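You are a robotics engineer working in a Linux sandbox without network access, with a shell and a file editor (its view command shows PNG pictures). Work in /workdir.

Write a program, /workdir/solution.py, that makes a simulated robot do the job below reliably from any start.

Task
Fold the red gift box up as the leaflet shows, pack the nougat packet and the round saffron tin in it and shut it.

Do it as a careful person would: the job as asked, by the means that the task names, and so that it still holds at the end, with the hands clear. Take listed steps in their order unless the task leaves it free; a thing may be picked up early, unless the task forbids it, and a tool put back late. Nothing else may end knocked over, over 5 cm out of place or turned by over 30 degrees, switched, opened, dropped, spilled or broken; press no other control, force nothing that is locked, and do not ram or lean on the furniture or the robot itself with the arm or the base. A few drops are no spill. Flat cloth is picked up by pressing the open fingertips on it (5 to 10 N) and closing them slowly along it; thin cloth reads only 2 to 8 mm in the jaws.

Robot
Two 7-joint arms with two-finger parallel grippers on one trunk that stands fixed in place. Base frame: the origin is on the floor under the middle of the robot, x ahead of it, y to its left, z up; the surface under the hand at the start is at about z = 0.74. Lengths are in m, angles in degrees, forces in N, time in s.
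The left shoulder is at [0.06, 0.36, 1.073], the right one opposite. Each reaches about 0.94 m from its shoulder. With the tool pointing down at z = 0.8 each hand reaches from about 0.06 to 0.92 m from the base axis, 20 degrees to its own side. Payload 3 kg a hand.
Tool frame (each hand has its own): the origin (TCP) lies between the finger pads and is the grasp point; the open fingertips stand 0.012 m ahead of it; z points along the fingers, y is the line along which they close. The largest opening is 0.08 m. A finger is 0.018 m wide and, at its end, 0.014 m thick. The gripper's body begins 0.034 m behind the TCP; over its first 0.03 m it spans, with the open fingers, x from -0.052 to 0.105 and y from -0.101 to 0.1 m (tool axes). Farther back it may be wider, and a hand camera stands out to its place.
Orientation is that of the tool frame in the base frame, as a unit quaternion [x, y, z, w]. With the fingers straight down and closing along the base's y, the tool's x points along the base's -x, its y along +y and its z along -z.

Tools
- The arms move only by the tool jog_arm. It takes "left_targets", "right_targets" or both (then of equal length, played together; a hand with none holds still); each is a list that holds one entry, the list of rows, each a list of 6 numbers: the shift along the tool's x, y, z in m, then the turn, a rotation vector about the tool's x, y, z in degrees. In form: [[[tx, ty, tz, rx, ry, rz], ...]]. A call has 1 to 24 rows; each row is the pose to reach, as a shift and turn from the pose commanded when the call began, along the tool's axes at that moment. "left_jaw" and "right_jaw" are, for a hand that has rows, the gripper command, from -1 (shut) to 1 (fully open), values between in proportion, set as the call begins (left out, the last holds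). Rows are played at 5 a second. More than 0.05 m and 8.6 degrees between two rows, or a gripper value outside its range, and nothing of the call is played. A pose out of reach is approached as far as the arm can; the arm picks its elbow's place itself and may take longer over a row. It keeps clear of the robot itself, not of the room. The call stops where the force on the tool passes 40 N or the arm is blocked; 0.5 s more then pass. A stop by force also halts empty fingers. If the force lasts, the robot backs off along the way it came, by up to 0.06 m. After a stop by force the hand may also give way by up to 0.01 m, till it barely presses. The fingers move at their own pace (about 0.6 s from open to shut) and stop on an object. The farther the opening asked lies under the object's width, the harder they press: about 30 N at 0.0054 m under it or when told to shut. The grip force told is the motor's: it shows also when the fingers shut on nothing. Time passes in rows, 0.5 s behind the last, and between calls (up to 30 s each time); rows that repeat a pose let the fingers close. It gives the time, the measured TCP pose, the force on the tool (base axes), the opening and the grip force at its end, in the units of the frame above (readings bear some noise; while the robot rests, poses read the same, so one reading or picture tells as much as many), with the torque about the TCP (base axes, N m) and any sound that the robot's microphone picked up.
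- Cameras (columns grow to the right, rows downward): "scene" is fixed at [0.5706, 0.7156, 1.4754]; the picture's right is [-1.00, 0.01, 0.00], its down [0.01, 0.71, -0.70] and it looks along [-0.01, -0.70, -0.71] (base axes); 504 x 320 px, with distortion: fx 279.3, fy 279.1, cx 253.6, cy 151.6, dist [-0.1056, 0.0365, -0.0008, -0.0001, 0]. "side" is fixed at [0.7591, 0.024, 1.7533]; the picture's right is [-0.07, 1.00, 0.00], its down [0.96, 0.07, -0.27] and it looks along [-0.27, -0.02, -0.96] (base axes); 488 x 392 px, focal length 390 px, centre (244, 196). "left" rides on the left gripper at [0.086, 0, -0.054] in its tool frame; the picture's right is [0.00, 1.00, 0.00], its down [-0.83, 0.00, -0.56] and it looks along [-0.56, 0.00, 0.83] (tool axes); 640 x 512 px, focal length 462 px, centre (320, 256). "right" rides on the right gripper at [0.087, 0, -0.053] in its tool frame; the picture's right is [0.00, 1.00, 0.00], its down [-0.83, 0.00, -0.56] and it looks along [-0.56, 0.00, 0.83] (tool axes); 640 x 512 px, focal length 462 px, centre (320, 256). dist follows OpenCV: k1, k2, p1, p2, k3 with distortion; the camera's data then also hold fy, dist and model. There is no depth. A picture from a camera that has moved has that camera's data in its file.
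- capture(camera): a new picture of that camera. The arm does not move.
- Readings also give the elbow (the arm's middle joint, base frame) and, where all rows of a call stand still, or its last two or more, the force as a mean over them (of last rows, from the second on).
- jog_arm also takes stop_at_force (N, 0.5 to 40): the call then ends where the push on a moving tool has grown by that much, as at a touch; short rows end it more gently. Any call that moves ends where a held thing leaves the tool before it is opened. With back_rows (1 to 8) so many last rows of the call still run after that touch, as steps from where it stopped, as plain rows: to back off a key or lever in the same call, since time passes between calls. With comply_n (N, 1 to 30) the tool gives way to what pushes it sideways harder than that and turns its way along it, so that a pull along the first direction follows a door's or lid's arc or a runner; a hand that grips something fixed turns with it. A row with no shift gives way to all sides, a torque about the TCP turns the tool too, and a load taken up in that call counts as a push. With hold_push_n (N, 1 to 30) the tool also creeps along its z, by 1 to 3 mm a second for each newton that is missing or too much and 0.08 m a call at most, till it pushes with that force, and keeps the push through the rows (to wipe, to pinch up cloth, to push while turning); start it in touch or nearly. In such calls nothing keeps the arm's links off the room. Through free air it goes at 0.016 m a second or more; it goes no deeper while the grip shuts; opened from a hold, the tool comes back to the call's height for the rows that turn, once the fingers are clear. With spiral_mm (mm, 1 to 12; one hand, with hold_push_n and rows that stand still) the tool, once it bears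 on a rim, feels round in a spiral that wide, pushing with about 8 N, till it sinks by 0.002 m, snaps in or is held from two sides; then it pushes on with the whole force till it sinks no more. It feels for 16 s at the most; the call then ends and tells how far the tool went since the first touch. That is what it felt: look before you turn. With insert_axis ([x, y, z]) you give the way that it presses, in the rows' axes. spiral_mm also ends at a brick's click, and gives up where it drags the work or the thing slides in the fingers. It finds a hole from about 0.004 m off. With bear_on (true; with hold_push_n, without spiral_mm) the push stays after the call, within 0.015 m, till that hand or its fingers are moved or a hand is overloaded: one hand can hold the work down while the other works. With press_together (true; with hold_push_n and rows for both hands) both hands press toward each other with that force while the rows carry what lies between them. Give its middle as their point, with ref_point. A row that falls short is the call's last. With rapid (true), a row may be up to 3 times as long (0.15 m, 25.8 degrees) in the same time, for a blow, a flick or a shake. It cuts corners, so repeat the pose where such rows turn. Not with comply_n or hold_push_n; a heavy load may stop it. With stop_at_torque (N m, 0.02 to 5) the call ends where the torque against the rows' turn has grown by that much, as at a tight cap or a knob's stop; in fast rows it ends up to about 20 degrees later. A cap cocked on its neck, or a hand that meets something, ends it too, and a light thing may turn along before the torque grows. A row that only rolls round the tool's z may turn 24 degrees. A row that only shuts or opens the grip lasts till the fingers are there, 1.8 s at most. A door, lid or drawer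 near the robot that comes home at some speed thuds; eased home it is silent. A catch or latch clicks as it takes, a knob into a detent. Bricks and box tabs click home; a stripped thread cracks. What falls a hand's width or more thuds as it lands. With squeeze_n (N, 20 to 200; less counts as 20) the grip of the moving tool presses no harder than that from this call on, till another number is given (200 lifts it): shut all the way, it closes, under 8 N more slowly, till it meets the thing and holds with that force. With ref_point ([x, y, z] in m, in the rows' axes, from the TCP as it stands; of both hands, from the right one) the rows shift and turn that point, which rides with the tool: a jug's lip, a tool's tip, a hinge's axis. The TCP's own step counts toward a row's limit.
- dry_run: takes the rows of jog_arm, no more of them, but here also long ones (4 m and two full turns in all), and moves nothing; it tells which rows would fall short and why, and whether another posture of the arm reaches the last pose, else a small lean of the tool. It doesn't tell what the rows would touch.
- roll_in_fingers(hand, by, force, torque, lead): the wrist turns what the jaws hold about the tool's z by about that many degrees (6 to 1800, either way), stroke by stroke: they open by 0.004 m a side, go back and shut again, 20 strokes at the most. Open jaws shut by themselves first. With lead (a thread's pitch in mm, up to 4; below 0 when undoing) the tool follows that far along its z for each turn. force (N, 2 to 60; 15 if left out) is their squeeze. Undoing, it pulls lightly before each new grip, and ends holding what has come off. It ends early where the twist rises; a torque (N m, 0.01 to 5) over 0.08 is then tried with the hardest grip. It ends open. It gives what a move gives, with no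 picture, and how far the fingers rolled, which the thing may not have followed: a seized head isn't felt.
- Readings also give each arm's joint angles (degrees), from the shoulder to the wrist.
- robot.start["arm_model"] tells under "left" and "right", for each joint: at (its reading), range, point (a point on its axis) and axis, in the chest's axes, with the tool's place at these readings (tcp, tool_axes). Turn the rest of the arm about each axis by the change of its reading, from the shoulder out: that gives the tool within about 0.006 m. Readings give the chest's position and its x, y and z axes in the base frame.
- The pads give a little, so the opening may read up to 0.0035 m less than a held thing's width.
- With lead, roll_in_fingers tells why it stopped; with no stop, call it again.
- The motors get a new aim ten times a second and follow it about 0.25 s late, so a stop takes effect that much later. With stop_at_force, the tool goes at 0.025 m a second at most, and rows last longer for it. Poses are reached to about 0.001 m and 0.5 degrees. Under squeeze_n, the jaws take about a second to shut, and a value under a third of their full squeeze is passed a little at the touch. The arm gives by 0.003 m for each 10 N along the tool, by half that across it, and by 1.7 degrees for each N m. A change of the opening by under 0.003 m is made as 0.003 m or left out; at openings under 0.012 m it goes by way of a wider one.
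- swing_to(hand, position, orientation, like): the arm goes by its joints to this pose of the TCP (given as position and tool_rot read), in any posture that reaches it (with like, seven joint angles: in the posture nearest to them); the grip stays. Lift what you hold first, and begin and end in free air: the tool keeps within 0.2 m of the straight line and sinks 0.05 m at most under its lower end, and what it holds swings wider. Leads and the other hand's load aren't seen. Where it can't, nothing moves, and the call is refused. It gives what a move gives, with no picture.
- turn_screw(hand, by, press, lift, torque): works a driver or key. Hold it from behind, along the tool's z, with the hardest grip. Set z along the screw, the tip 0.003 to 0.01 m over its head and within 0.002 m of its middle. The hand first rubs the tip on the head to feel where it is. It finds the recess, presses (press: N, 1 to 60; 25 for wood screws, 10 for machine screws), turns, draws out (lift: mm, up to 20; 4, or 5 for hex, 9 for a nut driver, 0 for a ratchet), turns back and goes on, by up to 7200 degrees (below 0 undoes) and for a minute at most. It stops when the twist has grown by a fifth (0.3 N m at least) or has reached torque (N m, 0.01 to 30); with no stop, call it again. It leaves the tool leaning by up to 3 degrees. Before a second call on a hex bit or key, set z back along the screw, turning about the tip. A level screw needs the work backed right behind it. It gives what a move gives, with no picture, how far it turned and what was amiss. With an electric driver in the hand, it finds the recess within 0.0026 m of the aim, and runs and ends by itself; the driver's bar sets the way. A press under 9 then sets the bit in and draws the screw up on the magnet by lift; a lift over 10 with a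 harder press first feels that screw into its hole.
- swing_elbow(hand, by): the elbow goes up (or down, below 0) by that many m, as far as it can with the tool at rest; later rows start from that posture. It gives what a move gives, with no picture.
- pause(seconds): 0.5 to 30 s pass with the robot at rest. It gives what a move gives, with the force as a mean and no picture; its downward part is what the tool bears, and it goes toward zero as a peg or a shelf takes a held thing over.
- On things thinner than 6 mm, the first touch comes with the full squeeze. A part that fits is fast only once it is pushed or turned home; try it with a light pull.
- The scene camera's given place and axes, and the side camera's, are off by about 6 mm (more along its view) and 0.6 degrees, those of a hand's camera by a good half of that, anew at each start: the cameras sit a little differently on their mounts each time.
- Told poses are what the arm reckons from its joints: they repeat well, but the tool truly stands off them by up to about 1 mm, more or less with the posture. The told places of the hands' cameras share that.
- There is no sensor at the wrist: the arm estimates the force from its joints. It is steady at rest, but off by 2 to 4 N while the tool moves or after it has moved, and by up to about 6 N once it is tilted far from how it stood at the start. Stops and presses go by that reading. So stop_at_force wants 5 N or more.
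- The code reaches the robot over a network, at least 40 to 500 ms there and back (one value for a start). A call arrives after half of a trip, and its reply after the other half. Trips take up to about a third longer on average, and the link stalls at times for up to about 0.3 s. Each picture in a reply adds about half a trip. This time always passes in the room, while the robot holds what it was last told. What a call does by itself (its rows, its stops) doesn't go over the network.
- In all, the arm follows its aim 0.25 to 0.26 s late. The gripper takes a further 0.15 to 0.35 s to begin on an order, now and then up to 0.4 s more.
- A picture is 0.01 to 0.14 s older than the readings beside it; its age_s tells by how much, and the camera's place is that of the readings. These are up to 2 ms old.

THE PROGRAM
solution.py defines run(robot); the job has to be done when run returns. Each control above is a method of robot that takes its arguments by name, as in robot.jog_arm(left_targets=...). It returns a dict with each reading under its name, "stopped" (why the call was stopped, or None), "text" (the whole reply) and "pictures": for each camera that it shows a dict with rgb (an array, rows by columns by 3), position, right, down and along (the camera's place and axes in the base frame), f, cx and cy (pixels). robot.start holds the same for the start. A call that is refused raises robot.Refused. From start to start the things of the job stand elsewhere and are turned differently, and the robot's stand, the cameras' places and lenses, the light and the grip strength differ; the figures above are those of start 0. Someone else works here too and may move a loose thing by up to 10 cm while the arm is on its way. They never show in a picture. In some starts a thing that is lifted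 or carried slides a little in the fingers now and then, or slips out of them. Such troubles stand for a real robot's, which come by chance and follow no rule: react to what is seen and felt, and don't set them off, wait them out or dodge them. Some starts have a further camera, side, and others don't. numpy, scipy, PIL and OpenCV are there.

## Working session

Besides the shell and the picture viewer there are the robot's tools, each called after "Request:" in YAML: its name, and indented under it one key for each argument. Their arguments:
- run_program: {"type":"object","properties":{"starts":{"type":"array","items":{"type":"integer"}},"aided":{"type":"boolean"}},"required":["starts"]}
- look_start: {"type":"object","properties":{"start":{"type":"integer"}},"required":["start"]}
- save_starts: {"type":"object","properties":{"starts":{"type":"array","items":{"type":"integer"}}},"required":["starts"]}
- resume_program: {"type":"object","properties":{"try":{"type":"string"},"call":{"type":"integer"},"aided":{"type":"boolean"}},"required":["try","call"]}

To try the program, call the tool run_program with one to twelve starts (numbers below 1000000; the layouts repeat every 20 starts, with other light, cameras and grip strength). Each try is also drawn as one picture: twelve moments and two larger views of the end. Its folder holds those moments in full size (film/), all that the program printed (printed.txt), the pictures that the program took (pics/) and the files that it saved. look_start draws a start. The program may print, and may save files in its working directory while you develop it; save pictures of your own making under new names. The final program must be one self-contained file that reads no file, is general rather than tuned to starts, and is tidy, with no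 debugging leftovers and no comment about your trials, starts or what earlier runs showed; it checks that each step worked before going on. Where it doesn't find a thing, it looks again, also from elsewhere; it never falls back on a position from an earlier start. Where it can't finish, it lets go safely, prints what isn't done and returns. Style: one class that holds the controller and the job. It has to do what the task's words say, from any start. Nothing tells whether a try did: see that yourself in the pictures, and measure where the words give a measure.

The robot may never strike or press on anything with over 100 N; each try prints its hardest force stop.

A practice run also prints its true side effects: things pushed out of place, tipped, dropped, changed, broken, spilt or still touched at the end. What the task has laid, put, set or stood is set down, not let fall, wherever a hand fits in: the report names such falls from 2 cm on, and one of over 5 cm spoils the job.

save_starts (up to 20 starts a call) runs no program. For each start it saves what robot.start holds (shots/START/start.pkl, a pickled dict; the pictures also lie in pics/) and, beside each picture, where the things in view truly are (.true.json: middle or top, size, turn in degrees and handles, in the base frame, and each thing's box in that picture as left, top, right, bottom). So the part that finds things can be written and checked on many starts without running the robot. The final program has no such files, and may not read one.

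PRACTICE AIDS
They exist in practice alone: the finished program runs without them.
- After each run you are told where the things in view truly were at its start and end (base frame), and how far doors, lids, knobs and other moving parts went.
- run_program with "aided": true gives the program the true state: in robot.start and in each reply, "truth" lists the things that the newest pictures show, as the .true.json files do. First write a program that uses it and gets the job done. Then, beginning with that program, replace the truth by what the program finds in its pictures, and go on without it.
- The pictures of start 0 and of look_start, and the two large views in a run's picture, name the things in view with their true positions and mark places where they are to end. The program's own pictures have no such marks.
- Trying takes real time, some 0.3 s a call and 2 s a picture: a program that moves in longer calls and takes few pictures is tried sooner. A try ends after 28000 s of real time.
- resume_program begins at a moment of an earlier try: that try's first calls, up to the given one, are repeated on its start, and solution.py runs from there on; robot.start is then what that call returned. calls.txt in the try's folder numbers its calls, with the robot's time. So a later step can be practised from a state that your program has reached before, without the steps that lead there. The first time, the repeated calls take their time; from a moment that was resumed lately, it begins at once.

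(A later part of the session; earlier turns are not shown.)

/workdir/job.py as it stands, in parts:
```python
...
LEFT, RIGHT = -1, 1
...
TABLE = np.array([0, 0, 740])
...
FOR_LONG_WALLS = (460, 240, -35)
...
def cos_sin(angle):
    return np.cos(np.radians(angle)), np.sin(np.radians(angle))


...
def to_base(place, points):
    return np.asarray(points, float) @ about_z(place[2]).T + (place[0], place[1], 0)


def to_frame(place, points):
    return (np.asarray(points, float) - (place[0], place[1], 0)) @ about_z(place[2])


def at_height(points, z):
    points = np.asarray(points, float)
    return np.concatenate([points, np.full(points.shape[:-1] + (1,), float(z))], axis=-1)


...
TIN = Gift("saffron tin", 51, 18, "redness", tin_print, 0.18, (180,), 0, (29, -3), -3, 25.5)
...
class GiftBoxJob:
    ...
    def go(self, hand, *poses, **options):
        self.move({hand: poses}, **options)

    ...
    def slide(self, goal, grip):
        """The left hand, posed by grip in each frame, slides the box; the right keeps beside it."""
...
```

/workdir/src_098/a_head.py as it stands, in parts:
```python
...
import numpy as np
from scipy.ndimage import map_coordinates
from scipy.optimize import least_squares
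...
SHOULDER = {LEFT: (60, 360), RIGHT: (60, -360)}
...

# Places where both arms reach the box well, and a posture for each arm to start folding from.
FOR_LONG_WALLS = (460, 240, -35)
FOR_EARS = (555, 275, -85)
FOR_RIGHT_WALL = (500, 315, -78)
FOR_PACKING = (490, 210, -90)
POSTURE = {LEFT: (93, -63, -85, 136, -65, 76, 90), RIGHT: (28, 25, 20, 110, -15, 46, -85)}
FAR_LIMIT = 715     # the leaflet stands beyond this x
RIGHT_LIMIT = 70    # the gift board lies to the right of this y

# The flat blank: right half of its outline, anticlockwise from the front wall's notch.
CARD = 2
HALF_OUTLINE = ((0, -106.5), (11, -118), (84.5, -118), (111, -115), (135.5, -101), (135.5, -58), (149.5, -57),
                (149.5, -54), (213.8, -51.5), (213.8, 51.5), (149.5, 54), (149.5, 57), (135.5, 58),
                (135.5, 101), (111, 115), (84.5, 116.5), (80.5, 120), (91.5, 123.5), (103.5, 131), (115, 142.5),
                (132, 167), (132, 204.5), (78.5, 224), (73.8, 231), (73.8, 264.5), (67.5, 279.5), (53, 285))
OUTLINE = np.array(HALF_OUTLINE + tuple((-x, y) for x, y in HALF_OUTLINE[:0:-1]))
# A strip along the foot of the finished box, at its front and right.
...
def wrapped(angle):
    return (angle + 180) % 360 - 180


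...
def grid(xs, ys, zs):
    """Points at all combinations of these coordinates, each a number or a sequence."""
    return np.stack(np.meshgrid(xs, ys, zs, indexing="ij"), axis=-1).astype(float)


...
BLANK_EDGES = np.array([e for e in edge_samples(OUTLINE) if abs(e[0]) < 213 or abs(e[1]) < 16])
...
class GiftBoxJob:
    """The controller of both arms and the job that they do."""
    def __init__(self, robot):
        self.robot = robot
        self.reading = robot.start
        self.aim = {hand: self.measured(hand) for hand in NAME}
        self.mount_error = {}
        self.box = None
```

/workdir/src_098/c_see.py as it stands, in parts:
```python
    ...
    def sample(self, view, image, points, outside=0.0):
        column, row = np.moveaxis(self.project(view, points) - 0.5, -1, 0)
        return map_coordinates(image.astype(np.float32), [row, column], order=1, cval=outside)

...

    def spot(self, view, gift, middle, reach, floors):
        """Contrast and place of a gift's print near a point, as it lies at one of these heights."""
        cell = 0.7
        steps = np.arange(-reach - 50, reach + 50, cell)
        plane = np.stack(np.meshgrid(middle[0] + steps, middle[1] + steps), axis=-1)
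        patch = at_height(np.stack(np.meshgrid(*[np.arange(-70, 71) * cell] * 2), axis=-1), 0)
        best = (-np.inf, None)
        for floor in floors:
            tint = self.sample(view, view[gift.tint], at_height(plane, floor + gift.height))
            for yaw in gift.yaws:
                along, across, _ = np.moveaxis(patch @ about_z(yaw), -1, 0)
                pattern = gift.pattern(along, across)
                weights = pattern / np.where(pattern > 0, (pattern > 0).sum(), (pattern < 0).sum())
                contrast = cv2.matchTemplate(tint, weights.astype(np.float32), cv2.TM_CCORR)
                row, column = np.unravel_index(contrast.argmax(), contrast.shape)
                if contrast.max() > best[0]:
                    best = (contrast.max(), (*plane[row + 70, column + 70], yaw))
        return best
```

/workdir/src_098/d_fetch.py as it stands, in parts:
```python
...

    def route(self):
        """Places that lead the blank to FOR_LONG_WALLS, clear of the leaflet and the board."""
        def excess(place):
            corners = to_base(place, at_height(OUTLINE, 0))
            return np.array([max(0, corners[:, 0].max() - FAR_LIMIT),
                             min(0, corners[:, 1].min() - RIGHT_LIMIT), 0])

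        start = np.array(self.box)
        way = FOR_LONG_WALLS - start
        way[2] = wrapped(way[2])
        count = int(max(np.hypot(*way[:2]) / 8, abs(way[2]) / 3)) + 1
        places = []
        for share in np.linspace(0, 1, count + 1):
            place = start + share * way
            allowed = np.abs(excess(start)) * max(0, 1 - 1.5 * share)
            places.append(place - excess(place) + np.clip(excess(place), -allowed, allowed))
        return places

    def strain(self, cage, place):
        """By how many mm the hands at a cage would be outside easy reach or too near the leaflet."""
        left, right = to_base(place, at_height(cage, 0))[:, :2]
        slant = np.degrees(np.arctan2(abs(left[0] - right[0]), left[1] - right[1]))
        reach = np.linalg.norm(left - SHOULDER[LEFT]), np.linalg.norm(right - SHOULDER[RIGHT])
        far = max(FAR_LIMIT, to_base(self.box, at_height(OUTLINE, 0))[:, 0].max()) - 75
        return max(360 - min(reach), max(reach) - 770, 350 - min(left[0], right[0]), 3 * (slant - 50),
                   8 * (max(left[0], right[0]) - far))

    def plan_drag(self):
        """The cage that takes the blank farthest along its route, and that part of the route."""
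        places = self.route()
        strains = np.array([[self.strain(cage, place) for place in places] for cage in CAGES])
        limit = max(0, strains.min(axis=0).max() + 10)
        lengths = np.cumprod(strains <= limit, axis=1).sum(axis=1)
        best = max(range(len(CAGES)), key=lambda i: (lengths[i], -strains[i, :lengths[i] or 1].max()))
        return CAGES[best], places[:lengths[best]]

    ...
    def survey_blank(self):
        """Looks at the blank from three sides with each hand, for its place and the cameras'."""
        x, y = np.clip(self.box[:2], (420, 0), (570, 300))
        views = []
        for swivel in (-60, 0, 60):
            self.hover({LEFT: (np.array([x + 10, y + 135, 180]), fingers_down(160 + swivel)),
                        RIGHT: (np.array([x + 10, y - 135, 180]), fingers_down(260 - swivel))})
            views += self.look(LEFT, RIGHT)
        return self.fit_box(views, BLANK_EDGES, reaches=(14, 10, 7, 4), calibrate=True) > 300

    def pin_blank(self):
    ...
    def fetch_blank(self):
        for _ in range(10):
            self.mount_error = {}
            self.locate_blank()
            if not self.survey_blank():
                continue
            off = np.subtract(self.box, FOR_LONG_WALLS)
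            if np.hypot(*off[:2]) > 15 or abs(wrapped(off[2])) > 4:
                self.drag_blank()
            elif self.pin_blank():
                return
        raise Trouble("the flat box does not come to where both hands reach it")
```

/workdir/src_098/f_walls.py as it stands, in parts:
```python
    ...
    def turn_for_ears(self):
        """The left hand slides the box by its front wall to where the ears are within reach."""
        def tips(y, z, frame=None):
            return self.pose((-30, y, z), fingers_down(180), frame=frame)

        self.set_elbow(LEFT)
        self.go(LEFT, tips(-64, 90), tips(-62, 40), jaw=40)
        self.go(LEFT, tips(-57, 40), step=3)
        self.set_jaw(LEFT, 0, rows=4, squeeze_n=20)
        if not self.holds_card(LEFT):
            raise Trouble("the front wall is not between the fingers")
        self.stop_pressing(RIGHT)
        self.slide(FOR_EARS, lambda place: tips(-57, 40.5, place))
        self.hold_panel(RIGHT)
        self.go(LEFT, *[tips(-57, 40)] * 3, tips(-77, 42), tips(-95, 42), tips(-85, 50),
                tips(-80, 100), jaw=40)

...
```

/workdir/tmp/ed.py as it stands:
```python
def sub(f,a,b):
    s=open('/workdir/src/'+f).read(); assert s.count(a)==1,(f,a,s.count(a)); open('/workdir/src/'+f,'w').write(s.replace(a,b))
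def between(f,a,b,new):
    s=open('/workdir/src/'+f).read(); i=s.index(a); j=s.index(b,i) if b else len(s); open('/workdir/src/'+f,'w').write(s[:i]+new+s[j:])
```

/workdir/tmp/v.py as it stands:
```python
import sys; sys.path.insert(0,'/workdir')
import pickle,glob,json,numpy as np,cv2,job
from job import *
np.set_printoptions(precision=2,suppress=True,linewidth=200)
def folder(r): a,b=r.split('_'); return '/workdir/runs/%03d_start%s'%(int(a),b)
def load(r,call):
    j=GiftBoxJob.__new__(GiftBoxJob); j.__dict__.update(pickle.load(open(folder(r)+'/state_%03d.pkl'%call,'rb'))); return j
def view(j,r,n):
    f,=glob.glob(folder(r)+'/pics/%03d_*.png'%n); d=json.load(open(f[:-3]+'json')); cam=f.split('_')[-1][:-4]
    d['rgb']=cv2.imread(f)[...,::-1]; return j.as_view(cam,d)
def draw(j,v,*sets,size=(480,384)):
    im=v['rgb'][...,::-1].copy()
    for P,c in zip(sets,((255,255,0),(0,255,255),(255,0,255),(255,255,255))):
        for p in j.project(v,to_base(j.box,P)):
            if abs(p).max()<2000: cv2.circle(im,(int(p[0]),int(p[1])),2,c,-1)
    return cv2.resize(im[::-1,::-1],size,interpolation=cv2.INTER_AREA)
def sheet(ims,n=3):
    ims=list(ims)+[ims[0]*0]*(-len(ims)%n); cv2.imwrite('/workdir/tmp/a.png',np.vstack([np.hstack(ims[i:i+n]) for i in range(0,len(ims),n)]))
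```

View /workdir/tmp/o.png

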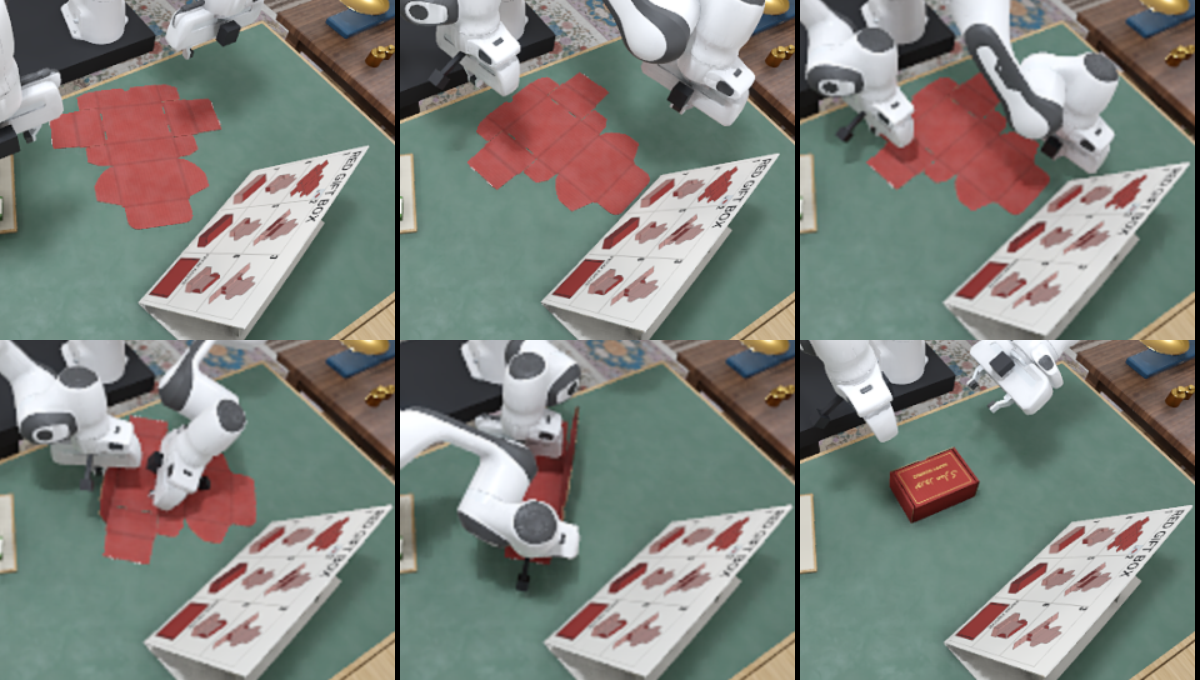

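```bash
cd /workdir; cat dev/fake.py; echo ------; cat dev/kin.py | head -70; echo -----; cat tmp/chain.py; echo ----; cat tmp/dry2.py; echo; cat tmp/col.py | head -40
```

```text
import numpy as np
from dev.kin import *
def capsules(h,q):
    p,T,J,P,A=fk(h,q); z=T[:,2]; w=P[4]; f=A[4]*np.sign(A[4]@(w-P[3])); b=A[5]*(-1 if h=='left' else 1)
    C=[(P[0],P[2],.07),(P[3]-.05*A[3],P[3]+.05*A[3],.065),(w-.38*f,w-.24*f,.06),(w-.24*f+.03*b,w-.1*f+.08*b,.04),(w-.1*f+.08*b,w+.08*b,.052),(w,p-.207*z,.058),(p-.245*z,p-.12*z,.05),
       (p-.07*z-.07*T[:,1],p-.07*z+.07*T[:,1],.04),(p-.07*z,p-.06*z+.09*T[:,0],.028)]
    return np.array([np.r_[a+(b-a)*t,r] for a,b,r in C for t in np.linspace(0,1,5)])
def gap(ql,qr):
    a,b=capsules('left',ql),capsules('right',qr)
    return (np.linalg.norm(a[:,None,:3]-b[None,:,:3],axis=2)-a[:,None,3]-b[None,:,3]).min()
class Fake:
    """Kinematics only: tells the worst conditioning, joint margin and arm gap of each call."""
    def __init__(s,box=(.47,.28,-65)):
        s.q={h:np.array(M[h]['at']) for h in M}; s.c={h:fk(h,s.q[h])[:2] for h in M}; s.w={h:.08 for h in M}; s.t=0; s.box=box; s.start=s.reply(); s.worst=[]
    def reply(s):
        r=dict(stopped=None,text='',t=s.t,truth=[dict(name='red gift box',centre=np.array([*s.box[:2],.741]),yaw=s.box[2],tilt=0)])
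        for h in M: r.update({h+'_moment':np.zeros(3),h+'_position':s.c[h][0]+(0,0,s.pen(h)),h+'_tool_rot':Rot.from_matrix(s.c[h][1]).as_quat(),h+'_force':np.array([0,0,2000*s.pen(h)]),h+'_grip_width':s.w[h],h+'_elbow':fk(h,s.q[h])[3][3],h+'_joint angles':s.q[h].round(1).tolist()})
        return r
    def pen(s,h):
        p,R=s.c[h]; w=s.w[h]; return max(0,.74-min((p+R@(x,y,.012))[2] for x in(-.0105,.0105) for y in(-w/2-.014,w/2+.014)))
    def jog_arm(s,**k):
        hs=[h for h in M if h+'_targets' in k]; c0=dict(s.c); sg=1;mg=999;gp=9;zl=9;q6=999;q4=0;q4m=999
        for i in range(len(k[hs[0]+'_targets'][0])):
            for h in hs:
                r=np.array(k[h+'_targets'][0][i]); s.c[h]=(c0[h][0]+c0[h][1]@r[:3],c0[h][1]@Rot.from_rotvec(r[3:],degrees=True).as_matrix())
                q=follow(h,s.q[h],[s.c[h]])[-1]
                if np.isnan(q[0]): print('!!! unreachable',h,s.c[h][0],file=__import__('sys').stderr); raise SystemExit
                s.q[h]=q; sg=min(sg,sigma(h,q)); mg=min(mg,margin(h,q)); q6=min(q6,q[5]); q4=max(q4,q[3]); q4m=min(q4m,q[3]); c=capsules(h,q)[:30]; zl=min(zl,(c[:,2]-c[:,3]).min())
            gp=min(gp,gap(s.q['left'],s.q['right'])); s.t+=.2
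        for h in hs:
            if h+'_jaw' in k: s.w[h]=(k[h+'_jaw']+1)*.04
        s.t+=.7; s.worst.append((sg,mg,gp,zl,q6,-q4,q4m)); return s.reply()
    def swing_to(s,hand,position,orientation,like):
        s.c[hand]=(np.array(position),Rot.from_quat(orientation).as_matrix()); s.q[hand]=follow(hand,np.array(like,float),[s.c[hand]])[-1]; s.t+=4; return s.reply()
    def swing_elbow(s,hand,by):
        z=lambda q: fk(hand,q)[3][3][2]; q=s.q[hand]; z1=z(q)+by; sg=1 if (z(swivel(hand,q,3))-z(q))*by>0 else -1
        for _ in range(60):
            q2=swivel(hand,q,3*sg)
            if abs(z(q2)-z1)>=abs(z(q)-z1) or margin(hand,q2)<2: break
            q=q2
        s.q[hand]=q; s.t+=2; return s.reply()
    def capture(s,camera): return {}
    def pause(s,seconds): return s.reply()
    def tell(s,tag):
        w=np.array(s.worst).min(0); s.worst=[]
        print('%-14s t%.0f sigma %.3f margin %.0f gap %.0f low %.0f q6 %.0f q4 %.0f..%.0f'%(tag,s.t,w[0],w[1],w[2]*1000,(w[3]-.74)*1000,w[4],w[6],-w[5]),*[np.round(s.q[h]).astype(int) for h in M],*[fk(h,s.q[h])[3][3].round(2).tolist() for h in M],file=__import__('sys').stderr)
------
import numpy as np,pickle
from scipy.spatial.transform import Rotation as Rot
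M=pickle.load(open('/workdir/shots/0/start.pkl','rb'))['arm_model']; CH=np.array([0,0,1.0732])
def rv(a,t):
    K=np.array([[0,-a[2],a[1]],[a[2],0,-a[0]],[-a[1],a[0],0]]); return np.eye(3)+np.sin(t)*K+(1-np.cos(t))*K@K
def fk(h,q):
    m=M[h]; R=np.eye(3); t=np.zeros(3); P=[];A=[];Rs=[]
    for i in range(7):
        p=R@m['point'][i]+t; a=R@m['axis'][i]; a/=np.linalg.norm(a); P.append(p+CH); A.append(a)
        Q=rv(a,np.radians(q[i]-m['at'][i])); R=Q@R; t=Q@(t-p)+p
    p=R@m['tcp']+t+CH; T=R@np.array(m['tool_axes']).T
    J=np.array([np.r_[np.cross(A[i],p-P[i]),A[i]] for i in range(7)]).T
    return p,T,J,np.array(P),np.array(A)
def step(h,q,pose,it=6):
    q=np.array(q,float)
    for _ in range(it):
        p,T,J,_,_=fk(h,q); e=np.r_[pose[0]-p,Rot.from_matrix(pose[1]@T.T).as_rotvec()]
        if np.abs(e).max()<2e-4: break
        d=J.T@np.linalg.solve(J@J.T+1e-5*np.eye(6),e); q+=np.degrees(d*min(1,.3/np.abs(d).max()))
    return q,np.abs(e).max()
def sigma(h,q):
    J=fk(h,q)[2].copy(); J[3:]*=.25; return np.linalg.svd(J,compute_uv=False)[-1]
def margin(h,q):
    r=np.array(M[h]['range']); return min((q-r[:,0]).min(),(r[:,1]-q).min())
def dense(poses,ds=.015,da=5):
    out=[poses[0]]
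    for a,b in zip(poses,poses[1:]):
        w=Rot.from_matrix(a[1].T@b[1]).as_rotvec(); k=int(max(np.linalg.norm(b[0]-a[0])/ds,np.degrees(np.linalg.norm(w))/da))+1
        out+=[(a[0]+(b[0]-a[0])*j/k,a[1]@Rot.from_rotvec(w*j/k).as_matrix()) for j in range(1,k+1)]
    return out
def follow(h,q,poses):
    Q=[]
    for P in dense([fk(h,q)[:2]]+poses): q,e=step(h,q,P); Q.append(q if e<3e-3 else q*np.nan)
    return np.array(Q)
def swivel(h,q,deg):
    pose=fk(h,q)[:2]
    for _ in range(int(abs(deg)/3)):
        p,T,J,P,A=fk(h,q); n=np.linalg.svd(J)[2][-1]; u=P[4]-P[0]; u/=np.linalg.norm(u)
        ve=sum(n[i]*np.cross(A[i],P[3]-P[i]) for i in range(3)); r=P[3]-P[0]; r-=u*(r@u); w=np.cross(r,ve)@u/(r@r)
        q,_=step(h,q+np.clip(n*3*np.sign(deg)/w,-15,15),pose)
    return q
-----
import numpy as np
from scipy.optimize import least_squares
def M(a,k): 
    a=np.degrees(a); e=np.where(a>36.7,36.7+.36*(a-36.7),a); return k*np.radians(e+9.5*np.tanh(a/1))
def solve(L,K,W,th,x0):
    def f(x):
        a=np.r_[np.radians(th),x[:-1]]; F=x[-1]; c=np.cumsum(a); y=np.r_[0,np.cumsum(L*np.cos(c))]; z=np.r_[0,np.cumsum(L*np.sin(c))]
        mid=(y[1:]+y[:-1])/2
        return [F*(z[-1]-z[i])-sum(W[j]*(mid[j]-y[i]) for j in range(i,len(L)))-M(a[i],K[i]) for i in range(len(L))]
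    r=least_squares(f,x0,xtol=1e-14,ftol=1e-14,gtol=1e-14); a=np.r_[np.radians(th),r.x[:-1]]; c=np.cumsum(a)
    print(th,np.degrees(a[1:]).round(0),'F %.2f'%r.x[-1],'tip',(1000*(L*np.cos(c)).sum()).round(0),(1000*(L*np.sin(c)).sum()).round(0)); return r.x
x=np.array([0.02,0.01,2])
for th in(5,10,15,20,30,40,50,60,70,80,90): x=solve(np.array([.062,.110,.053]),.11*np.array([1,.91,.85]),np.array([.07,.11,.035]),th,x)
print('side'); x=np.array([0.02,0.01,2])
for th in(5,10,15,20,30,40,50,60,70,80,90): x=solve(np.array([.0615,.005,.058]),.11*np.array([.65,.65,.63]),np.array([.03,.002,.03]),th,x)
----
import sys,io,contextlib,copy; sys.path.insert(0,'.')
from dev.ops import *; from dev.fake import *
Dev.save=lambda s:None
st=eval(sys.argv[1]); ez=float(sys.argv[2])
with contextlib.redirect_stdout(io.StringIO()):
    f=Fake(st); d=Dev(f); swing(d,'left',at((-200,0,100),tool(180)),[95,-59,-95,149,-77,61,-15]); swing(d,'right',at((200,0,100),tool(0)),[22,53,22,94,-9,30,-62]); hold(d,-1)
    q=f.q['right']; f.q['right']=swivel('right',q,ez); f.tell('start')
    j=f.jog_arm
    def jj(**k):
        r=j(**k); f.tell(str(d.local(f.c['right'])[0].round())); return r
    f.jog_arm=jj
    frontear(d,1); backear(d,1)

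import sys; sys.path.insert(0,'/workdir')
from dev.vis import *; from dev.geom import *
import glob,json
def truth(i):
    T={}
    for f in glob.glob(f'shots/{i}/pics/*.true.json'):
        j=json.load(open(f))
        for t in (j if isinstance(j,list) else j.get('things',j.get('truth'))): T[t['name']]=t
    return T
if __name__=='__main__':
  rows=[]
  for i in range(20):
    b=truth(i)['red gift box']; o=''
    for cam in('left','right','scene','side'):
        c=load(f'shots/{i}/pics/000_{cam}.png'); im=cv2.GaussianBlur(c['rgb'].astype(np.float32),(0,0),1.5)+1
        r=(im[...,0]-im[...,1])/(im[...,0]+im[...,1]); g=(im[...,1]-im[...,2])/(im[...,2]+im[...,1])
        m=r<-.07; red=r>.35; w=(im.min(2)>150)&(abs(r)<.05)
        p=lambda a:'%.2f/%.2f'%tuple(np.percentile(a,(10,90))) if len(a)>50 else '   -   '
        o+=' | %s mat r%s g%s red %s'%(cam[:2],p(r[m]),p(g[m]),p(r[red])) if cam in('left','scene') else ''
    print(i,o)
```

```bash
cd /workdir; cat > dev/dry.py <<'E'
"""Kinematic run of job.py: reach margins and the points that the hands sweep."""
import sys; sys.path.insert(0,'/workdir')
import numpy as np, job
from job import *
from dev.fake import *
FEET={0:((862,255),(745,-150)),1:((930,420),(870,8)),2:((772,297),(805,-118)),3:((847,412),(732,20)),4:((845,285),(820,-132)),5:((826,310),(746,-103)),6:((772,281),(866,-128)),7:((937,427),(800,37)),8:((765,477),(735,57)),9:((652,444),(787,53)),10:((915,345),(890,-70)),11:((745,220),(839,-189)),12:((822,282),(785,-140)),13:((690,347),(785,-67)),14:((822,472),(688,77)),15:((692,517),(787,105)),16:((802,372),(877,-45)),17:((740,497),(815,80)),18:((792,207),(762,-208)),19:((762,520),(790,98))}
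def hand_points(p,R,w):
    P=[(x,y,12) for x in(-10,10) for y in(-w/2-14,w/2+14)]+[(x,y,z) for x in(-30,30) for y in(-100,100) for z in(-34,-95)]+[(105,y,z) for y in(-22,22) for z in(-38,-72)]+[(-52,y,z) for y in(-25,25) for z in(-40,-90)]
    return p+np.array(P)@R.T
def clearance(P,foot,end=False):
    a,b=np.array(foot,float); u=(a-b)/np.linalg.norm(a-b); n=np.array([u[1],-u[0]]); d=P[:,:2]-(a+b)/2
    f=-(d@n)+np.minimum(P[:,2],265)*.727; e=np.abs(d@u)-210
    return np.max([f,e,P[:,2]-265],axis=0).min()
class Rec(Fake):
    Refused=KeyError
    def __init__(s,*a): super().__init__(*a); s.pts=[]
    def jog_arm(s,**k):
        for h in M:
            for r in k.get(h+'_targets',[[]])[0]:
                p,R=s.c[h]; s.pts.append(hand_points((p+R@r[:3])*1000-TABLE,R@Rot.from_rotvec(r[3:],degrees=True).as_matrix(),s.w[h]*1000))
        return super().jog_arm(**k)
class Dry(GiftBoxJob):
    def look(s,*c): return [None]*len(c)
    def refit(s,*a,**k): return {LEFT:None,RIGHT:None}
    def bare(s,*a): return True
    def shows(s,v,P): return [np.zeros(P.shape[:-1])]*2
    def holds_card(s,h): return True
    def confirm_blank(s): pass
    def press(s,h,f,n): s.go(h,f(-3))
    def feel_edge(s,h,f,o,e): s.go(h,f(e+12,5),f(e,0)); return e,0
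    def click_tabs(s,h,a): s.go(h,a); return 'click'
    def search(s,*a): return 1,s.box
    def fit_box(s,*a,**k): return 1000
    def tuck_folded(s): super().tuck_folded(); return True
    def spot(s,*a): return 1,s.box
def dry(box,steps,tell=False,setup=None):
    f=Rec(); j=Dry(f); j.box=box; out={}
    if setup: setup(j)
    for st in steps:
        name,*a=st if isinstance(st,tuple) else (st,); f.pts=[]; f.worst=[]
        try: getattr(j,name)(*a)
        except SystemExit: out[name+str(a and a[0])]=None; break
        out[name+(str(a[0])[:2] if a else '')]=(np.vstack(f.pts),np.array(f.worst).min(0))
    return out
ALL=['pin_blank','fold_front_wall','raise_back_wall','crease_back_wall','turn_for_ears',('fold_ears',LEFT),('fold_ears',RIGHT),'straighten_walls','fold_left_wall','fold_right_wall','locate_box',('packed',TIN),'fold_wings','shut_box']
def line(w): return 'sig %.3f mrg %3.0f gap %3.0f low %3.0f q6 %3.0f q4 %3.0f..%3.0f'%(w[0],w[1],w[2]*1000,(w[3]-.74)*1000,w[4],w[6],-w[5])
if __name__=='__main__':
    for k,v in dry(FOR_LONG_WALLS,ALL).items():
        if v is None: print(k,'UNREACHABLE'); continue
        c={s:clearance(v[0],f) for s,f in FEET.items()}
        print(k.ljust(17),line(v[1]),' '.join('%d:%.0f'%(s,x) for s,x in sorted(c.items(),key=lambda t:t[1])[:5]))
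E
time python dev/dry.py
```

```text
pin_blank         sig 0.117 mrg  -1 gap  79 low 135 q6  42 q4 120..135 9:116 13:125 15:165 11:168 14:172
fold_front_wall   sig 0.090 mrg  48 gap  32 low 151 q6  15 q4 104..120 14:202 13:225 9:236 8:237 11:250
raise_back_wall   sig 0.067 mrg   1 gap  54 low 146 q6  24 q4  65..154 14:-5 9:21 15:33 8:38 13:47
crease_back_wall  sig 0.129 mrg   8 gap  42 low 161 q6  66 q4 109..151 9:40 13:79 15:95 11:121 17:135
turn_for_ears     sig 0.063 mrg  20 gap  72 low 136 q6  20 q4  62..154 14:-16 8:30 3:42 13:43 9:64
fold_ears-1       sig 0.091 mrg   2 gap  76 low 117 q6  20 q4 101..156 9:5 15:34 14:39 13:72 17:77
fold_ears1        sig 0.048 mrg  10 gap  76 low 101 q6   5 q4  49..130 14:-9 8:38 13:49 3:49 9:51
straighten_walls  sig 0.045 mrg  17 gap  94 low 199 q6  20 q4  87..157 9:58 13:62 11:94 15:102 8:122
fold_left_wall    sig 0.083 mrg  29 gap -10 low 128 q6  31 q4  89..140 14:39 8:94 3:98 9:100 13:110
fold_right_wall   sig 0.072 mrg  17 gap -10 low 153 q6  30 q4  65..157 14:113 9:134 13:143 11:175 3:175
locate_box        sig 0.116 mrg  51 gap 173 low 263 q6  44 q4 119..123 14:288 3:353 8:368 13:385 5:399
packedGi          sig 0.094 mrg  48 gap  48 low 263 q6  50 q4  86..114 14:302 9:314 13:318 11:343 8:351
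fold_wings        sig 0.061 mrg  16 gap  64 low 137 q6   0 q4  92..154 9:42 14:61 13:68 15:99 3:107
shut_box          sig 0.037 mrg  23 gap  87 low 148 q6  27 q4  47..151 13:168 14:169 9:175 11:193 8:195
real	0m14.406s
user	0m14.466s
sys	0m0.081s
```

```bash
cd /workdir; cat > tmp/d1.py <<'E'
import sys; sys.path.insert(0,'/workdir')
from dev.dry import *
print(M['left']['range'])
L0,E0=np.array(FOR_LONG_WALLS,float),np.array(FOR_EARS,float)
for dl,de in (((-40,-14,0),(-30,-10,0)),((-30,10,0),(-40,14,0)),((-10,0,12),(-50,0,0)),((-20,-10,8),(-30,0,-8))):
    job.FOR_EARS=tuple(E0+de); print(dl,de)
    for k,v in dry(tuple(L0+dl),ALL[:10]).items():
        if v is None: print(k,'UNREACHABLE'); continue
        c={s:clearance(v[0],f) for s,f in FEET.items()}
        print('  ',k.ljust(17),line(v[1]),' '.join('%d:%.0f'%(s,x) for s,x in sorted(c.items(),key=lambda t:t[1])[:3]))
E
python tmp/d1.py; for f in runs/09[78]_start*/log.txt; do python - $f <<'E'
import sys,re
t=open(sys.argv[1]).read(); o={}
for m in re.finditer(r'#\d+ \w+ +(\w+):\d+ \| (\w) p.*? q4 (\d+) q6 (-?\d+)',t):
    if m[1] in('drag_blank','hover','feel_mat'): continue
    k=(m[1],m[2]); o[k]=max(o.get(k,0),int(m[3]))
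print(sys.argv[1][5:16],sorted(((v,)+k for k,v in o.items()),reverse=True)[:3])
E
done | head -5
```

```text
[[-164.0, 164.0], [-99.0, 99.0], [-164.0, 164.0], [6.0, 174.0], [-164.0, 164.0], [-33.0, 179.0], [-209.0, 119.0]]
(-40, -14, 0) (-30, -10, 0)
   pin_blank         sig 0.109 mrg  -0 gap  79 low 133 q6  39 q4 127..142 9:159 13:167 11:192
   fold_front_wall   sig 0.079 mrg  44 gap  32 low 151 q6  11 q4 112..128 14:236 13:267 8:276
   raise_back_wall   sig 0.081 mrg   1 gap  61 low 146 q6  21 q4  81..158 14:28 9:43 15:58
   crease_back_wall  sig 0.138 mrg   4 gap  42 low 158 q6  70 q4 118..156 9:83 13:97 15:137
   turn_for_ears     sig 0.087 mrg  15 gap  73 low 137 q6  16 q4  79..159 14:17 8:68 3:76
   fold_ears-1       sig 0.093 mrg   3 gap  76 low 116 q6  17 q4 108..161 9:14 14:64 15:66
   fold_ears1        sig 0.066 mrg  12 gap  76 low  99 q6   3 q4  63..136 14:16 9:61 8:67
   straighten_walls  sig 0.021 mrg  11 gap  94 low 199 q6  14 q4  96..163 9:90 13:94 11:123
   fold_left_wall    sig 0.045 mrg  25 gap -10 low 126 q6  24 q4  95..148 14:64 8:123 9:124
   fold_right_wall   sig 0.073 mrg  16 gap -10 low 152 q6  31 q4  65..157 14:113 9:166 13:174
(-30, 10, 0) (-40, 14, 0)
   pin_blank         sig 0.115 mrg  -1 gap  79 low 135 q6  41 q4 121..141 9:141 13:152 11:184
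   fold_front_wall   sig 0.087 mrg  47 gap  32 low 151 q6  14 q4 106..122 14:234 13:252 9:261
   raise_back_wall   sig 0.078 mrg   1 gap  62 low 146 q6  23 q4  72..159 14:27 9:41 15:51
   crease_back_wall  sig 0.136 mrg   5 gap  42 low 161 q6  70 q4 115..156 9:65 13:98 15:122
   turn_for_ears     sig 0.075 mrg  14 gap  75 low 135 q6  16 q4  71..160 14:16 8:60 13:70
   fold_ears-1       sig 0.095 mrg   4 gap  76 low 119 q6  16 q4 106..162 9:31 15:70 14:81
   fold_ears1        sig 0.063 mrg  11 gap  76 low  99 q6   5 q4  56..136 14:34 9:78 8:79
   straighten_walls  sig 0.022 mrg   9 gap  94 low 199 q6  12 q4  99..165 9:92 13:98 11:130
   fold_left_wall    sig 0.046 mrg  26 gap -10 low 126 q6  24 q4  92..148 14:81 9:128 8:135
   fold_right_wall   sig 0.073 mrg  15 gap -10 low 152 q6  31 q4  65..157 14:113 9:167 3:175
(-10, 0, 12) (-50, 0, 0)
   pin_blank         sig 0.116 mrg   0 gap  79 low 128 q6  42 q4 119..142 9:143 13:152 11:177
   fold_front_wall   sig 0.092 mrg  49 gap  32 low 152 q6  16 q4 103..120 14:190 13:215 9:224
   raise_back_wall   sig 0.008 mrg   2 gap  24 low 146 q6  26 q4  31..152 14:-2 13:20 8:27
   crease_back_wall  sig 0.137 mrg   2 gap  42 low 151 q6  69 q4 122..150 9:80 13:103 15:139
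turn_for_ears[] UNREACHABLE
(-20, -10, 8) (-30, 0, -8)
   pin_blank         sig 0.114 mrg  -0 gap  79 low 130 q6  41 q4 123..142 9:150 13:159 11:184
   fold_front_wall   sig 0.086 mrg  47 gap  32 low 152 q6  14 q4 108..124 14:204 13:233 9:243
   raise_back_wall   sig 0.058 mrg   2 gap  40 low 146 q6  24 q4  59..154 14:5 8:42 13:43
   crease_back_wall  sig 0.138 mrg   2 gap  42 low 153 q6  70 q4 121..152 9:82 13:110 15:139
   turn_for_ears     sig 0.049 mrg  19 gap  60 low 133 q6  10 q4  54..155 14:-6 8:32 13:37
   fold_ears-1       sig 0.080 mrg   4 gap  76 low 124 q6  10 q4 112..156 9:-6 15:39 13:53
   fold_ears1        sig 0.056 mrg  11 gap  76 low  93 q6   7 q4  59..128 9:39 14:40 15:92
   straighten_walls  sig 0.030 mrg  12 gap  94 low 199 q6  15 q4  94..162 9:78 13:86 11:115
   fold_left_wall    sig 0.075 mrg  23 gap -10 low 124 q6  28 q4  93..140 14:94 9:95 13:146
   fold_right_wall   sig 0.073 mrg  17 gap -10 low 151 q6  31 q4  64..157 14:113 9:153 13:162
097_start1/ [(156, 'release_front', 'l'), (156, 'fold_front_ear', 'l'), (153, 'crease_back_wall', 'l')]
097_start13 [(156, 'release_front', 'l'), (156, 'fold_front_ear', 'l'), (152, 'wing_folded', 'l')]
097_start15 [(133, 'rise', 'r'), (133, 'clear_hands', 'r'), (110, 'clear_hands', 'l')]
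097_start2/ [(156, 'release_front', 'l'), (156, 'fold_front_ear', 'l'), (152, 'wing_folded', 'l')]
097_start4/ [(156, 'release_front', 'l'), (156, 'fold_front_ear', 'l'), (152, 'wing_folded', 'l')]!!! unreachable right [0.6320389  0.16272907 0.77005958]
Exception ignored on flushing sys.stdout:
BrokenPipeError: [Errno 32] Broken pipe
Exception ignored on flushing sys.stdout:
BrokenPipeError: [Errno 32] Broken pipe
Exception ignored on flushing sys.stdout:
BrokenPipeError: [Errno 32] Broken pipe
Exception ignored on flushing sys.stdout:
BrokenPipeError: [Errno 32] Broken pipe
Exception ignored on flushing sys.stdout:
BrokenPipeError: [Errno 32] Broken pipe
Exception ignored on flushing sys.stdout:
BrokenPipeError: [Errno 32] Broken pipe
Exception ignored on flushing sys.stdout:
BrokenPipeError: [Errno 32] Broken pipe
Exception ignored on flushing sys.stdout:
BrokenPipeError: [Errno 32] Broken pipe
Exception ignored on flushing sys.stdout:
BrokenPipeError: [Errno 32] Broken pipe
```

```bash
cd /workdir; cat > tmp/d1.py <<'E'
import sys; sys.path.insert(0,'/workdir')
from dev.dry import *
for b in eval(sys.argv[1]):
    o=dry(b,ALL[:5]); o.pop('pin_blank')
    if any(v is None for v in o.values()): print(b,'UNREACHABLE'); continue
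    P=np.vstack([v[0] for v in o.values()]+[to_base(b,at_height(OUTLINE,0))]); c={s:clearance(P,f) for s,f in FEET.items()}
    print(b,line(np.min([v[1] for v in o.values()],axis=0)),' '.join('%d:%.0f'%(s,x) for s,x in sorted(c.items(),key=lambda t:t[1])[:4]),flush=True)
E
python tmp/d1.py "[(x,y,a) for a in (-45,-41) for x,y in ((460,240),(478,240),(460,258),(460,222),(440,240),(420,225))]" 2>&1 > tmp/o1.txt & python tmp/d1.py "[(x,y,a) for a in (-31,-28) for x,y in ((460,240),(478,240),(460,258),(460,222),(440,240),(420,225))]" 2>&1; wait; cat tmp/o1.txt
```

```text
(460, 240, -31) sig 0.044 mrg   1 gap  32 low 136 q6  16 q4  51..153 14:-20 9:-6 13:11 8:20
(478, 240, -31) sig 0.013 mrg   1 gap  32 low 136 q6  17 q4  34..150 14:-37 9:-19 13:1 8:2
(460, 258, -31) sig 0.026 mrg   1 gap  32 low 136 q6  18 q4  41..155 14:-14 9:-3 8:22 13:23
(460, 222, -31) sig 0.055 mrg   1 gap  32 low 137 q6  14 q4  58..152 14:-21 9:-4 13:15 8:19
(440, 240, -31) sig 0.061 mrg   1 gap  32 low 136 q6  14 q4  61..157 14:-1 9:9 13:31 8:40
(420, 225, -31) sig 0.078 mrg   2 gap  32 low 137 q6  12 q4  73..158 14:13 9:33 13:54 8:59
(460, 240, -28) sig 0.019 mrg   1 gap  32 low 136 q6  16 q4  37..153 14:-22 9:4 8:15 13:18
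!!! unreachable right [0.63053789 0.15889416 0.76305958]
!!! unreachable right [0.63461158 0.16515737 0.77005958]
(478, 240, -28) UNREACHABLE
(460, 258, -28) UNREACHABLE
(460, 222, -28) sig 0.040 mrg   2 gap  32 low 137 q6  15 q4  49..151 14:-27 9:3 8:13 13:18
(440, 240, -28) sig 0.048 mrg   2 gap  32 low 137 q6  15 q4  53..156 14:-3 9:16 13:34 8:34
(420, 225, -28) sig 0.070 mrg   1 gap  32 low 137 q6  12 q4  67..158 14:11 9:40 8:53 13:57
(460, 240, -45) sig 0.076 mrg   0 gap  32 low 136 q6  15 q4  81..158 9:-33 15:-19 13:5 17:19
(478, 240, -45) sig 0.061 mrg   0 gap  32 low 136 q6  17 q4  76..156 9:-50 15:-26 13:-13 17:8
(460, 258, -45) sig 0.080 mrg   0 gap  32 low 135 q6  17 q4  78..160 9:-39 15:-5 13:1 14:15
(460, 222, -45) sig 0.073 mrg   1 gap  32 low 136 q6  13 q4  85..157 9:-27 15:-20 13:9 17:22
(440, 240, -45) sig 0.081 mrg   0 gap  32 low 135 q6  14 q4  87..161 9:-14 15:-5 13:24 14:30
(420, 225, -45) sig 0.077 mrg   1 gap  32 low 136 q6  11 q4  94..162 9:10 15:18 13:27 14:36
(460, 240, -41) sig 0.081 mrg   1 gap  32 low 136 q6  15 q4  74..156 9:-28 15:1 14:5 13:5
(478, 240, -41) sig 0.071 mrg   1 gap  32 low 136 q6  17 q4  68..154 9:-45 13:-12 15:-4 14:-1
(460, 258, -41) sig 0.075 mrg   0 gap  32 low 135 q6  17 q4  70..159 9:-34 14:-2 13:1 15:16
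(460, 222, -41) sig 0.083 mrg   1 gap  32 low 136 q6  13 q4  78..155 9:-22 15:-5 13:9 14:22
(440, 240, -41) sig 0.085 mrg   1 gap  32 low 136 q6  14 q4  80..159 9:-9 15:12 14:21 13:25
(420, 225, -41) sig 0.078 mrg   1 gap  32 low 136 q6  11 q4  89..160 9:15 15:33 14:36 13:40
```

```bash
cd /workdir; cat > tmp/d2.py <<'E'
import sys; sys.path.insert(0,'/workdir')
from dev.dry import *
o=dry((450,238,-38),ALL)
for k,v in o.items():
    box=(450,238,-38) if k in('pin_blank','fold_front_wall','raise_back_wall','crease_back_wall') else FOR_EARS
    P=v[0]; P=P[P[:,2]<280]; S={}
    for az in(-20,-10,0,10,20):
        e=P[:,:2]@cos_sin(az)-.727*P[:,2]; i=e.argmax(); S[tuple(to_frame(box,P[i]).round().astype(int).tolist())]=round(P[i,0]-.727*P[i,2])
    print(k,S)
E
python tmp/d2.py
```

```text
pin_blank {(100, 81, 31): 556, (22, 151, 4): 557}
fold_front_wall {(127, -12, 72): 490}
raise_back_wall {(284, 22, 8): 682, (15, 406, 54): 672}
crease_back_wall {(110, 191, 64): 608, (32, 253, 21): 615}
turn_for_ears {(223, 133, 26): 688, (117, 135, 50): 663}
fold_ears-1 {(238, 100, 50): 639, (-180, 161, 50): 664, (-215, 161, 50): 661}
fold_ears1 {(215, 162, 50): 698, (180, 162, 50): 695, (-238, 100, 50): 597}
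straighten_walls {(60, 225, 226): 621, (-15, 247, 232): 632, (-65, 247, 232): 627, (-140, 225, 226): 603}
fold_left_wall {(238, 100, 50): 639, (213, 100, 43): 642, (-332, 10, 49): 500}
fold_right_wall {(283, -1, 49): 543, (86, 43, 70): 554, (-86, 43, 68): 541}
locate_box {(312, -97, 185): 351, (277, -86, 184): 360, (214, -77, 181): 365}
packedGi {(201, -70, 178): 373, (193, -69, 176): 375, (87, -41, 177): 392, (37, -37, 177): 392, (-40, -53, 173): 373}
fold_wings {(351, 110, 132): 599, (289, 118, 115): 614, (251, 122, 115): 614, (-135, 155, 115): 614, (-197, 158, 132): 599}
shut_box {(115, 106, 168): 548, (55, 111, 168): 548, (-91, 13, 89): 495}
```

```bash
cd /workdir; cp -r src src_098b 2>/dev/null; cat > tmp/e1.py <<'E'
from ed import *
between('a_head.py','# Places where both arms reach','# The flat blank: right half','''# Places where both arms reach the box well, and a posture for each arm to start folding from.
FOR_LONG_WALLS = (450, 238, -38)
FOR_EARS = (555, 275, -85)
FOR_RIGHT_WALL = (500, 315, -78)
FOR_PACKING = (490, 210, -90)
POSTURE = {LEFT: (93, -63, -85, 136, -65, 76, 90), RIGHT: (28, 25, 20, 110, -15, 46, -85)}

# The gift board lies to the right of this y. The leaflet is looked for on this grid of the table.
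RIGHT_LIMIT = 70
AHEAD, ACROSS = np.arange(600, 801, 5), np.arange(40, 700, 5)
# The outermost points of an upright hand, and of the hands at work on the long walls and the ears.
AROUND_HAND = np.array([(108, 0, 50), (-108, 0, 50), (0, 108, 46), (0, -108, 46)])
AROUND_LONG_WALLS = ((286, 22, 8), (15, 406, 54))
AROUND_EARS = ((286, 22, 8), (215, 162, 50), (-215, 162, 50))

''')
sub('a_head.py','from scipy.ndimage import map_coordinates','from scipy.ndimage import binary_opening, map_coordinates')
sub('a_head.py','''        self.box = None
''','''        self.box = None
        self.leaflet = None
''')
sub('c_see.py','''    def spot(self, view, gift''','''    def find_leaflet(self, views):
        """For each y of ACROSS, the x at which something other than the blank covers the mat."""
        table = grid(AHEAD, ACROSS, 0)[:, :, 0]
        mat = np.array([self.sample(view, view["mat"], table, np.nan) for view in views])
        covered = (np.isfinite(mat).any(axis=0) & (np.nansum(mat, axis=0) < 0.5)).astype(np.uint8)
        blank = (to_base(self.box, at_height(OUTLINE, 0)) - table[0, 0])[:, 1::-1] / 5
        cv2.fillPoly(covered, [blank.round().astype(np.int32)], 0)
        covered = binary_opening(covered, np.ones((5, 5)))
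        foot = np.where(covered.any(axis=0), AHEAD[covered.argmax(axis=0)], AHEAD[-1])
        return (foot + np.abs(ACROSS - ACROSS[:, None])).min(axis=1)

    def room(self, place, points):
        """How far in front of the leaflet's sloping face these points of a frame are, at the least."""
        x, y, z = to_base(place, points).T
        return (np.interp(y, ACROSS, self.leaflet) + 0.7 * z - x).min()

    def clear_of_leaflet(self, place, points):
        return np.subtract(place, (np.clip(15 - self.room(place, points), 0, 40), 0, 0))

    def spot(self, view, gift''')
between('d_fetch.py','    def route(self):','    def plan_drag','''    def route(self):
        """Places that lead the blank to FOR_LONG_WALLS, clear of the leaflet and the board."""
        def excess(place):
            return np.array([max(0, 25 - self.room(place, corners)),
                             min(0, to_base(place, corners)[:, 1].min() - RIGHT_LIMIT), 0])

        start, corners = np.array(self.box), at_height(OUTLINE, 0)
        way = self.clear_of_leaflet(FOR_LONG_WALLS, AROUND_LONG_WALLS) - start
        way[2] = wrapped(way[2])
        count = int(max(np.hypot(*way[:2]) / 8, abs(way[2]) / 3)) + 1
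        places = []
        for share in np.linspace(0, 1, count + 1):
            place = start + share * way
            allowed = np.abs(excess(start)) * max(0, 1 - 1.5 * share)
            places.append(place - excess(place) + np.clip(excess(place), -allowed, allowed))
        return places

    def strain(self, cage, place):
        """By how many mm the hands at a cage would be outside easy reach or too near the leaflet."""
        spots = at_height(cage, 0)
        left, right = to_base(place, spots)[:, :2]
        slant = np.degrees(np.arctan2(abs(left[0] - right[0]), left[1] - right[1]))
        reach = np.linalg.norm(left - SHOULDER[LEFT]), np.linalg.norm(right - SHOULDER[RIGHT])
        room = min(self.room(place, spot + AROUND_HAND) for spot in spots)
        return max(360 - min(reach), max(reach) - 770, 350 - min(left[0], right[0]), 3 * (slant - 50),
                   8 * (15 - room))

''')
sub('d_fetch.py','''        """Looks at the blank from three sides with each hand, for its place and the cameras'."""''','''        """Looks from three sides with each hand, for the places of blank, cameras and leaflet."""''')
sub('d_fetch.py','''        return self.fit_box(views, BLANK_EDGES, reaches=(14, 10, 7, 4), calibrate=True) > 300
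''','''        agreeing = self.fit_box(views, BLANK_EDGES, reaches=(14, 10, 7, 4), calibrate=True)
        self.leaflet = self.find_leaflet(views)
        return agreeing > 300
''')
sub('d_fetch.py','''            off = np.subtract(self.box, FOR_LONG_WALLS)
            if np.hypot(*off[:2]) > 15 or abs(wrapped(off[2])) > 4:''','''            off = self.box - self.route()[-1]
            if np.hypot(*off[:2]) > 15 + 2 * attempt or abs(off[2]) > 5 + attempt / 2:''')
sub('d_fetch.py','''        for _ in range(10):
            self.mount_error = {}''','''        for attempt in range(10):
            self.mount_error = {}''')
sub('f_walls.py','self.slide(FOR_EARS, lambda','self.slide(self.clear_of_leaflet(FOR_EARS, AROUND_EARS), lambda')
E
cd tmp; python e1.py; cd ..; python dev/build.py; cat > tmp/lf2.py <<'E'
from v import *
import re
from dev.dry import FEET
for d in sorted(glob.glob('/workdir/runs/09[5678]_start*')):
    s=int(d.split('start')[1]); r='%d_%d'%(int(d[14:17]),s)
    fs=sorted(glob.glob(d+'/pics/*_scene.png')); ns=[int(f.split('/')[-1][:3]) for f in fs][1:]
    log=open(d+'/log.txt').read(); boxes=re.findall(r'fit \d+ \[([^]]*)\] .*? l \[',log)
    al=sorted(int(f.split('/')[-1][:3]) for f in glob.glob(d+'/pics/*.png'))
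    o=[]
    for n,b in list(zip(ns,boxes))[:3]:
        j=GiftBoxJob.__new__(GiftBoxJob); j.mount_error={}; j.box=tuple(map(float,b.split()))
        L=j.find_leaflet([view(j,r,k) for k in [k for k in al if k>n][:6]])
        (x1,y1),(x0,y0)=FEET[s]; T=np.minimum(800,(np.where((ACROSS>=y0)&(ACROSS<=y1),np.interp(ACROSS,(y0,y1),(x0,x1)),999)+np.abs(ACROSS-ACROSS[:,None])).min(1)); e=L-T
        o.append('min %d err %+.0f@%d..%+.0f'%(L.min(),e.min(),ACROSS[e.argmin()],e.max()))
    print(r,' | '.join(o))
E
cd tmp; python lf2.py
```

```text
95_16 
96_1 min 700 err -100@565..+0 | min 615 err -185@555..+0 | min 610 err -190@545..+0
96_11 min 630 err -170@390..+10 | min 625 err -175@395..+10 | min 600 err -200@275..+14
96_19 min 675 err -125@570..+13 | min 615 err -155@560..+0 | min 600 err -200@90..-66
96_2 min 630 err -170@500..+16 | min 605 err -195@520..-12 | min 605 err -195@530..-5
96_4 min 620 err -180@430..+0 | min 600 err -200@385..+0
96_7 min 650 err -150@460..+0 | min 600 err -200@440..+0
97_1 min 700 err -100@565..+0 | min 610 err -190@560..+0 | min 605 err -195@545..+0
97_13 min 635 err -165@515..+20 | min 630 err -170@525..+20 | min 615 err -185@550..+20
97_15 min 600 err -140@625..+27
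97_2 min 625 err -175@500..+16 | min 620 err -180@500..+16 | min 605 err -195@525..+16
97_4 min 620 err -180@425..+0 | min 610 err -190@530..+0
97_7 min 650 err -150@455..+0 | min 605 err -195@540..+0
98_0 min 700 err -100@440..+0 | min 615 err -185@535..+0
98_15 min 600 err -140@625..+27 | min 605 err -167@605..+27 | min 620 err -137@600..+27
98_17 min 600 err -200@595..+21 | min 600 err -200@580..+18 | min 600 err -200@570..+24
98_3 min 620 err -180@515..+22 | min 620 err -180@560..+25 | min 620 err -180@540..+23
98_5 min 600 err -200@430..+21 | min 600 err -200@555..+18 | min 610 err -190@540..+26
98_6 min 650 err -150@405..+22 | min 615 err -185@555..+5 | min 615 err -185@540..+0
98_8 min 625 err -175@530..+44 | min 600 err -200@575..+37 | min 630 err -170@540..+44
98_9 min 600 err -200@590..+28 | min 600 err -200@590..+33 | min 600 err -200@590..+37
```

```bash
cd /workdir/tmp; cat > lf3.py <<'E'
from v import *
import re
from dev.dry import FEET
ims=[]
for r in ('98_8','98_9','98_17'):
    d=folder(r); s=int(r[3:]); ns=[int(f.split('/')[-1][:3]) for f in sorted(glob.glob(d+'/pics/*_scene.png'))][1:]
    b=re.findall(r'fit \d+ \[([^]]*)\] .*? l \[',open(d+'/log.txt').read())[0]
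    al=sorted(int(f.split('/')[-1][:3]) for f in glob.glob(d+'/pics/*.png'))
    j=GiftBoxJob.__new__(GiftBoxJob); j.mount_error={}; j.box=tuple(map(float,b.split()))
    V=[view(j,r,k) for k in [k for k in al if k>ns[0]][:6]]
    P=grid(np.arange(850,550,-2.5),np.arange(700,0,-3),0)[:,:,0]
    for v in V:
        im=np.dstack([j.sample(v,v['rgb'][...,c],P) for c in (2,1,0)]); m=j.sample(v,v['mat'],P)>.5; im[m]*=(0.5,1.3,0.5); im=im.clip(0,255).astype(np.uint8).copy()
        cv2.line(im,*[(int((700-y)/3),int((850-x)/2.5)) for x,y in FEET[s]],(255,0,255)); ims.append(im)
sheet(ims,6)
E
python lf3.py
```

```text
(no output)
```

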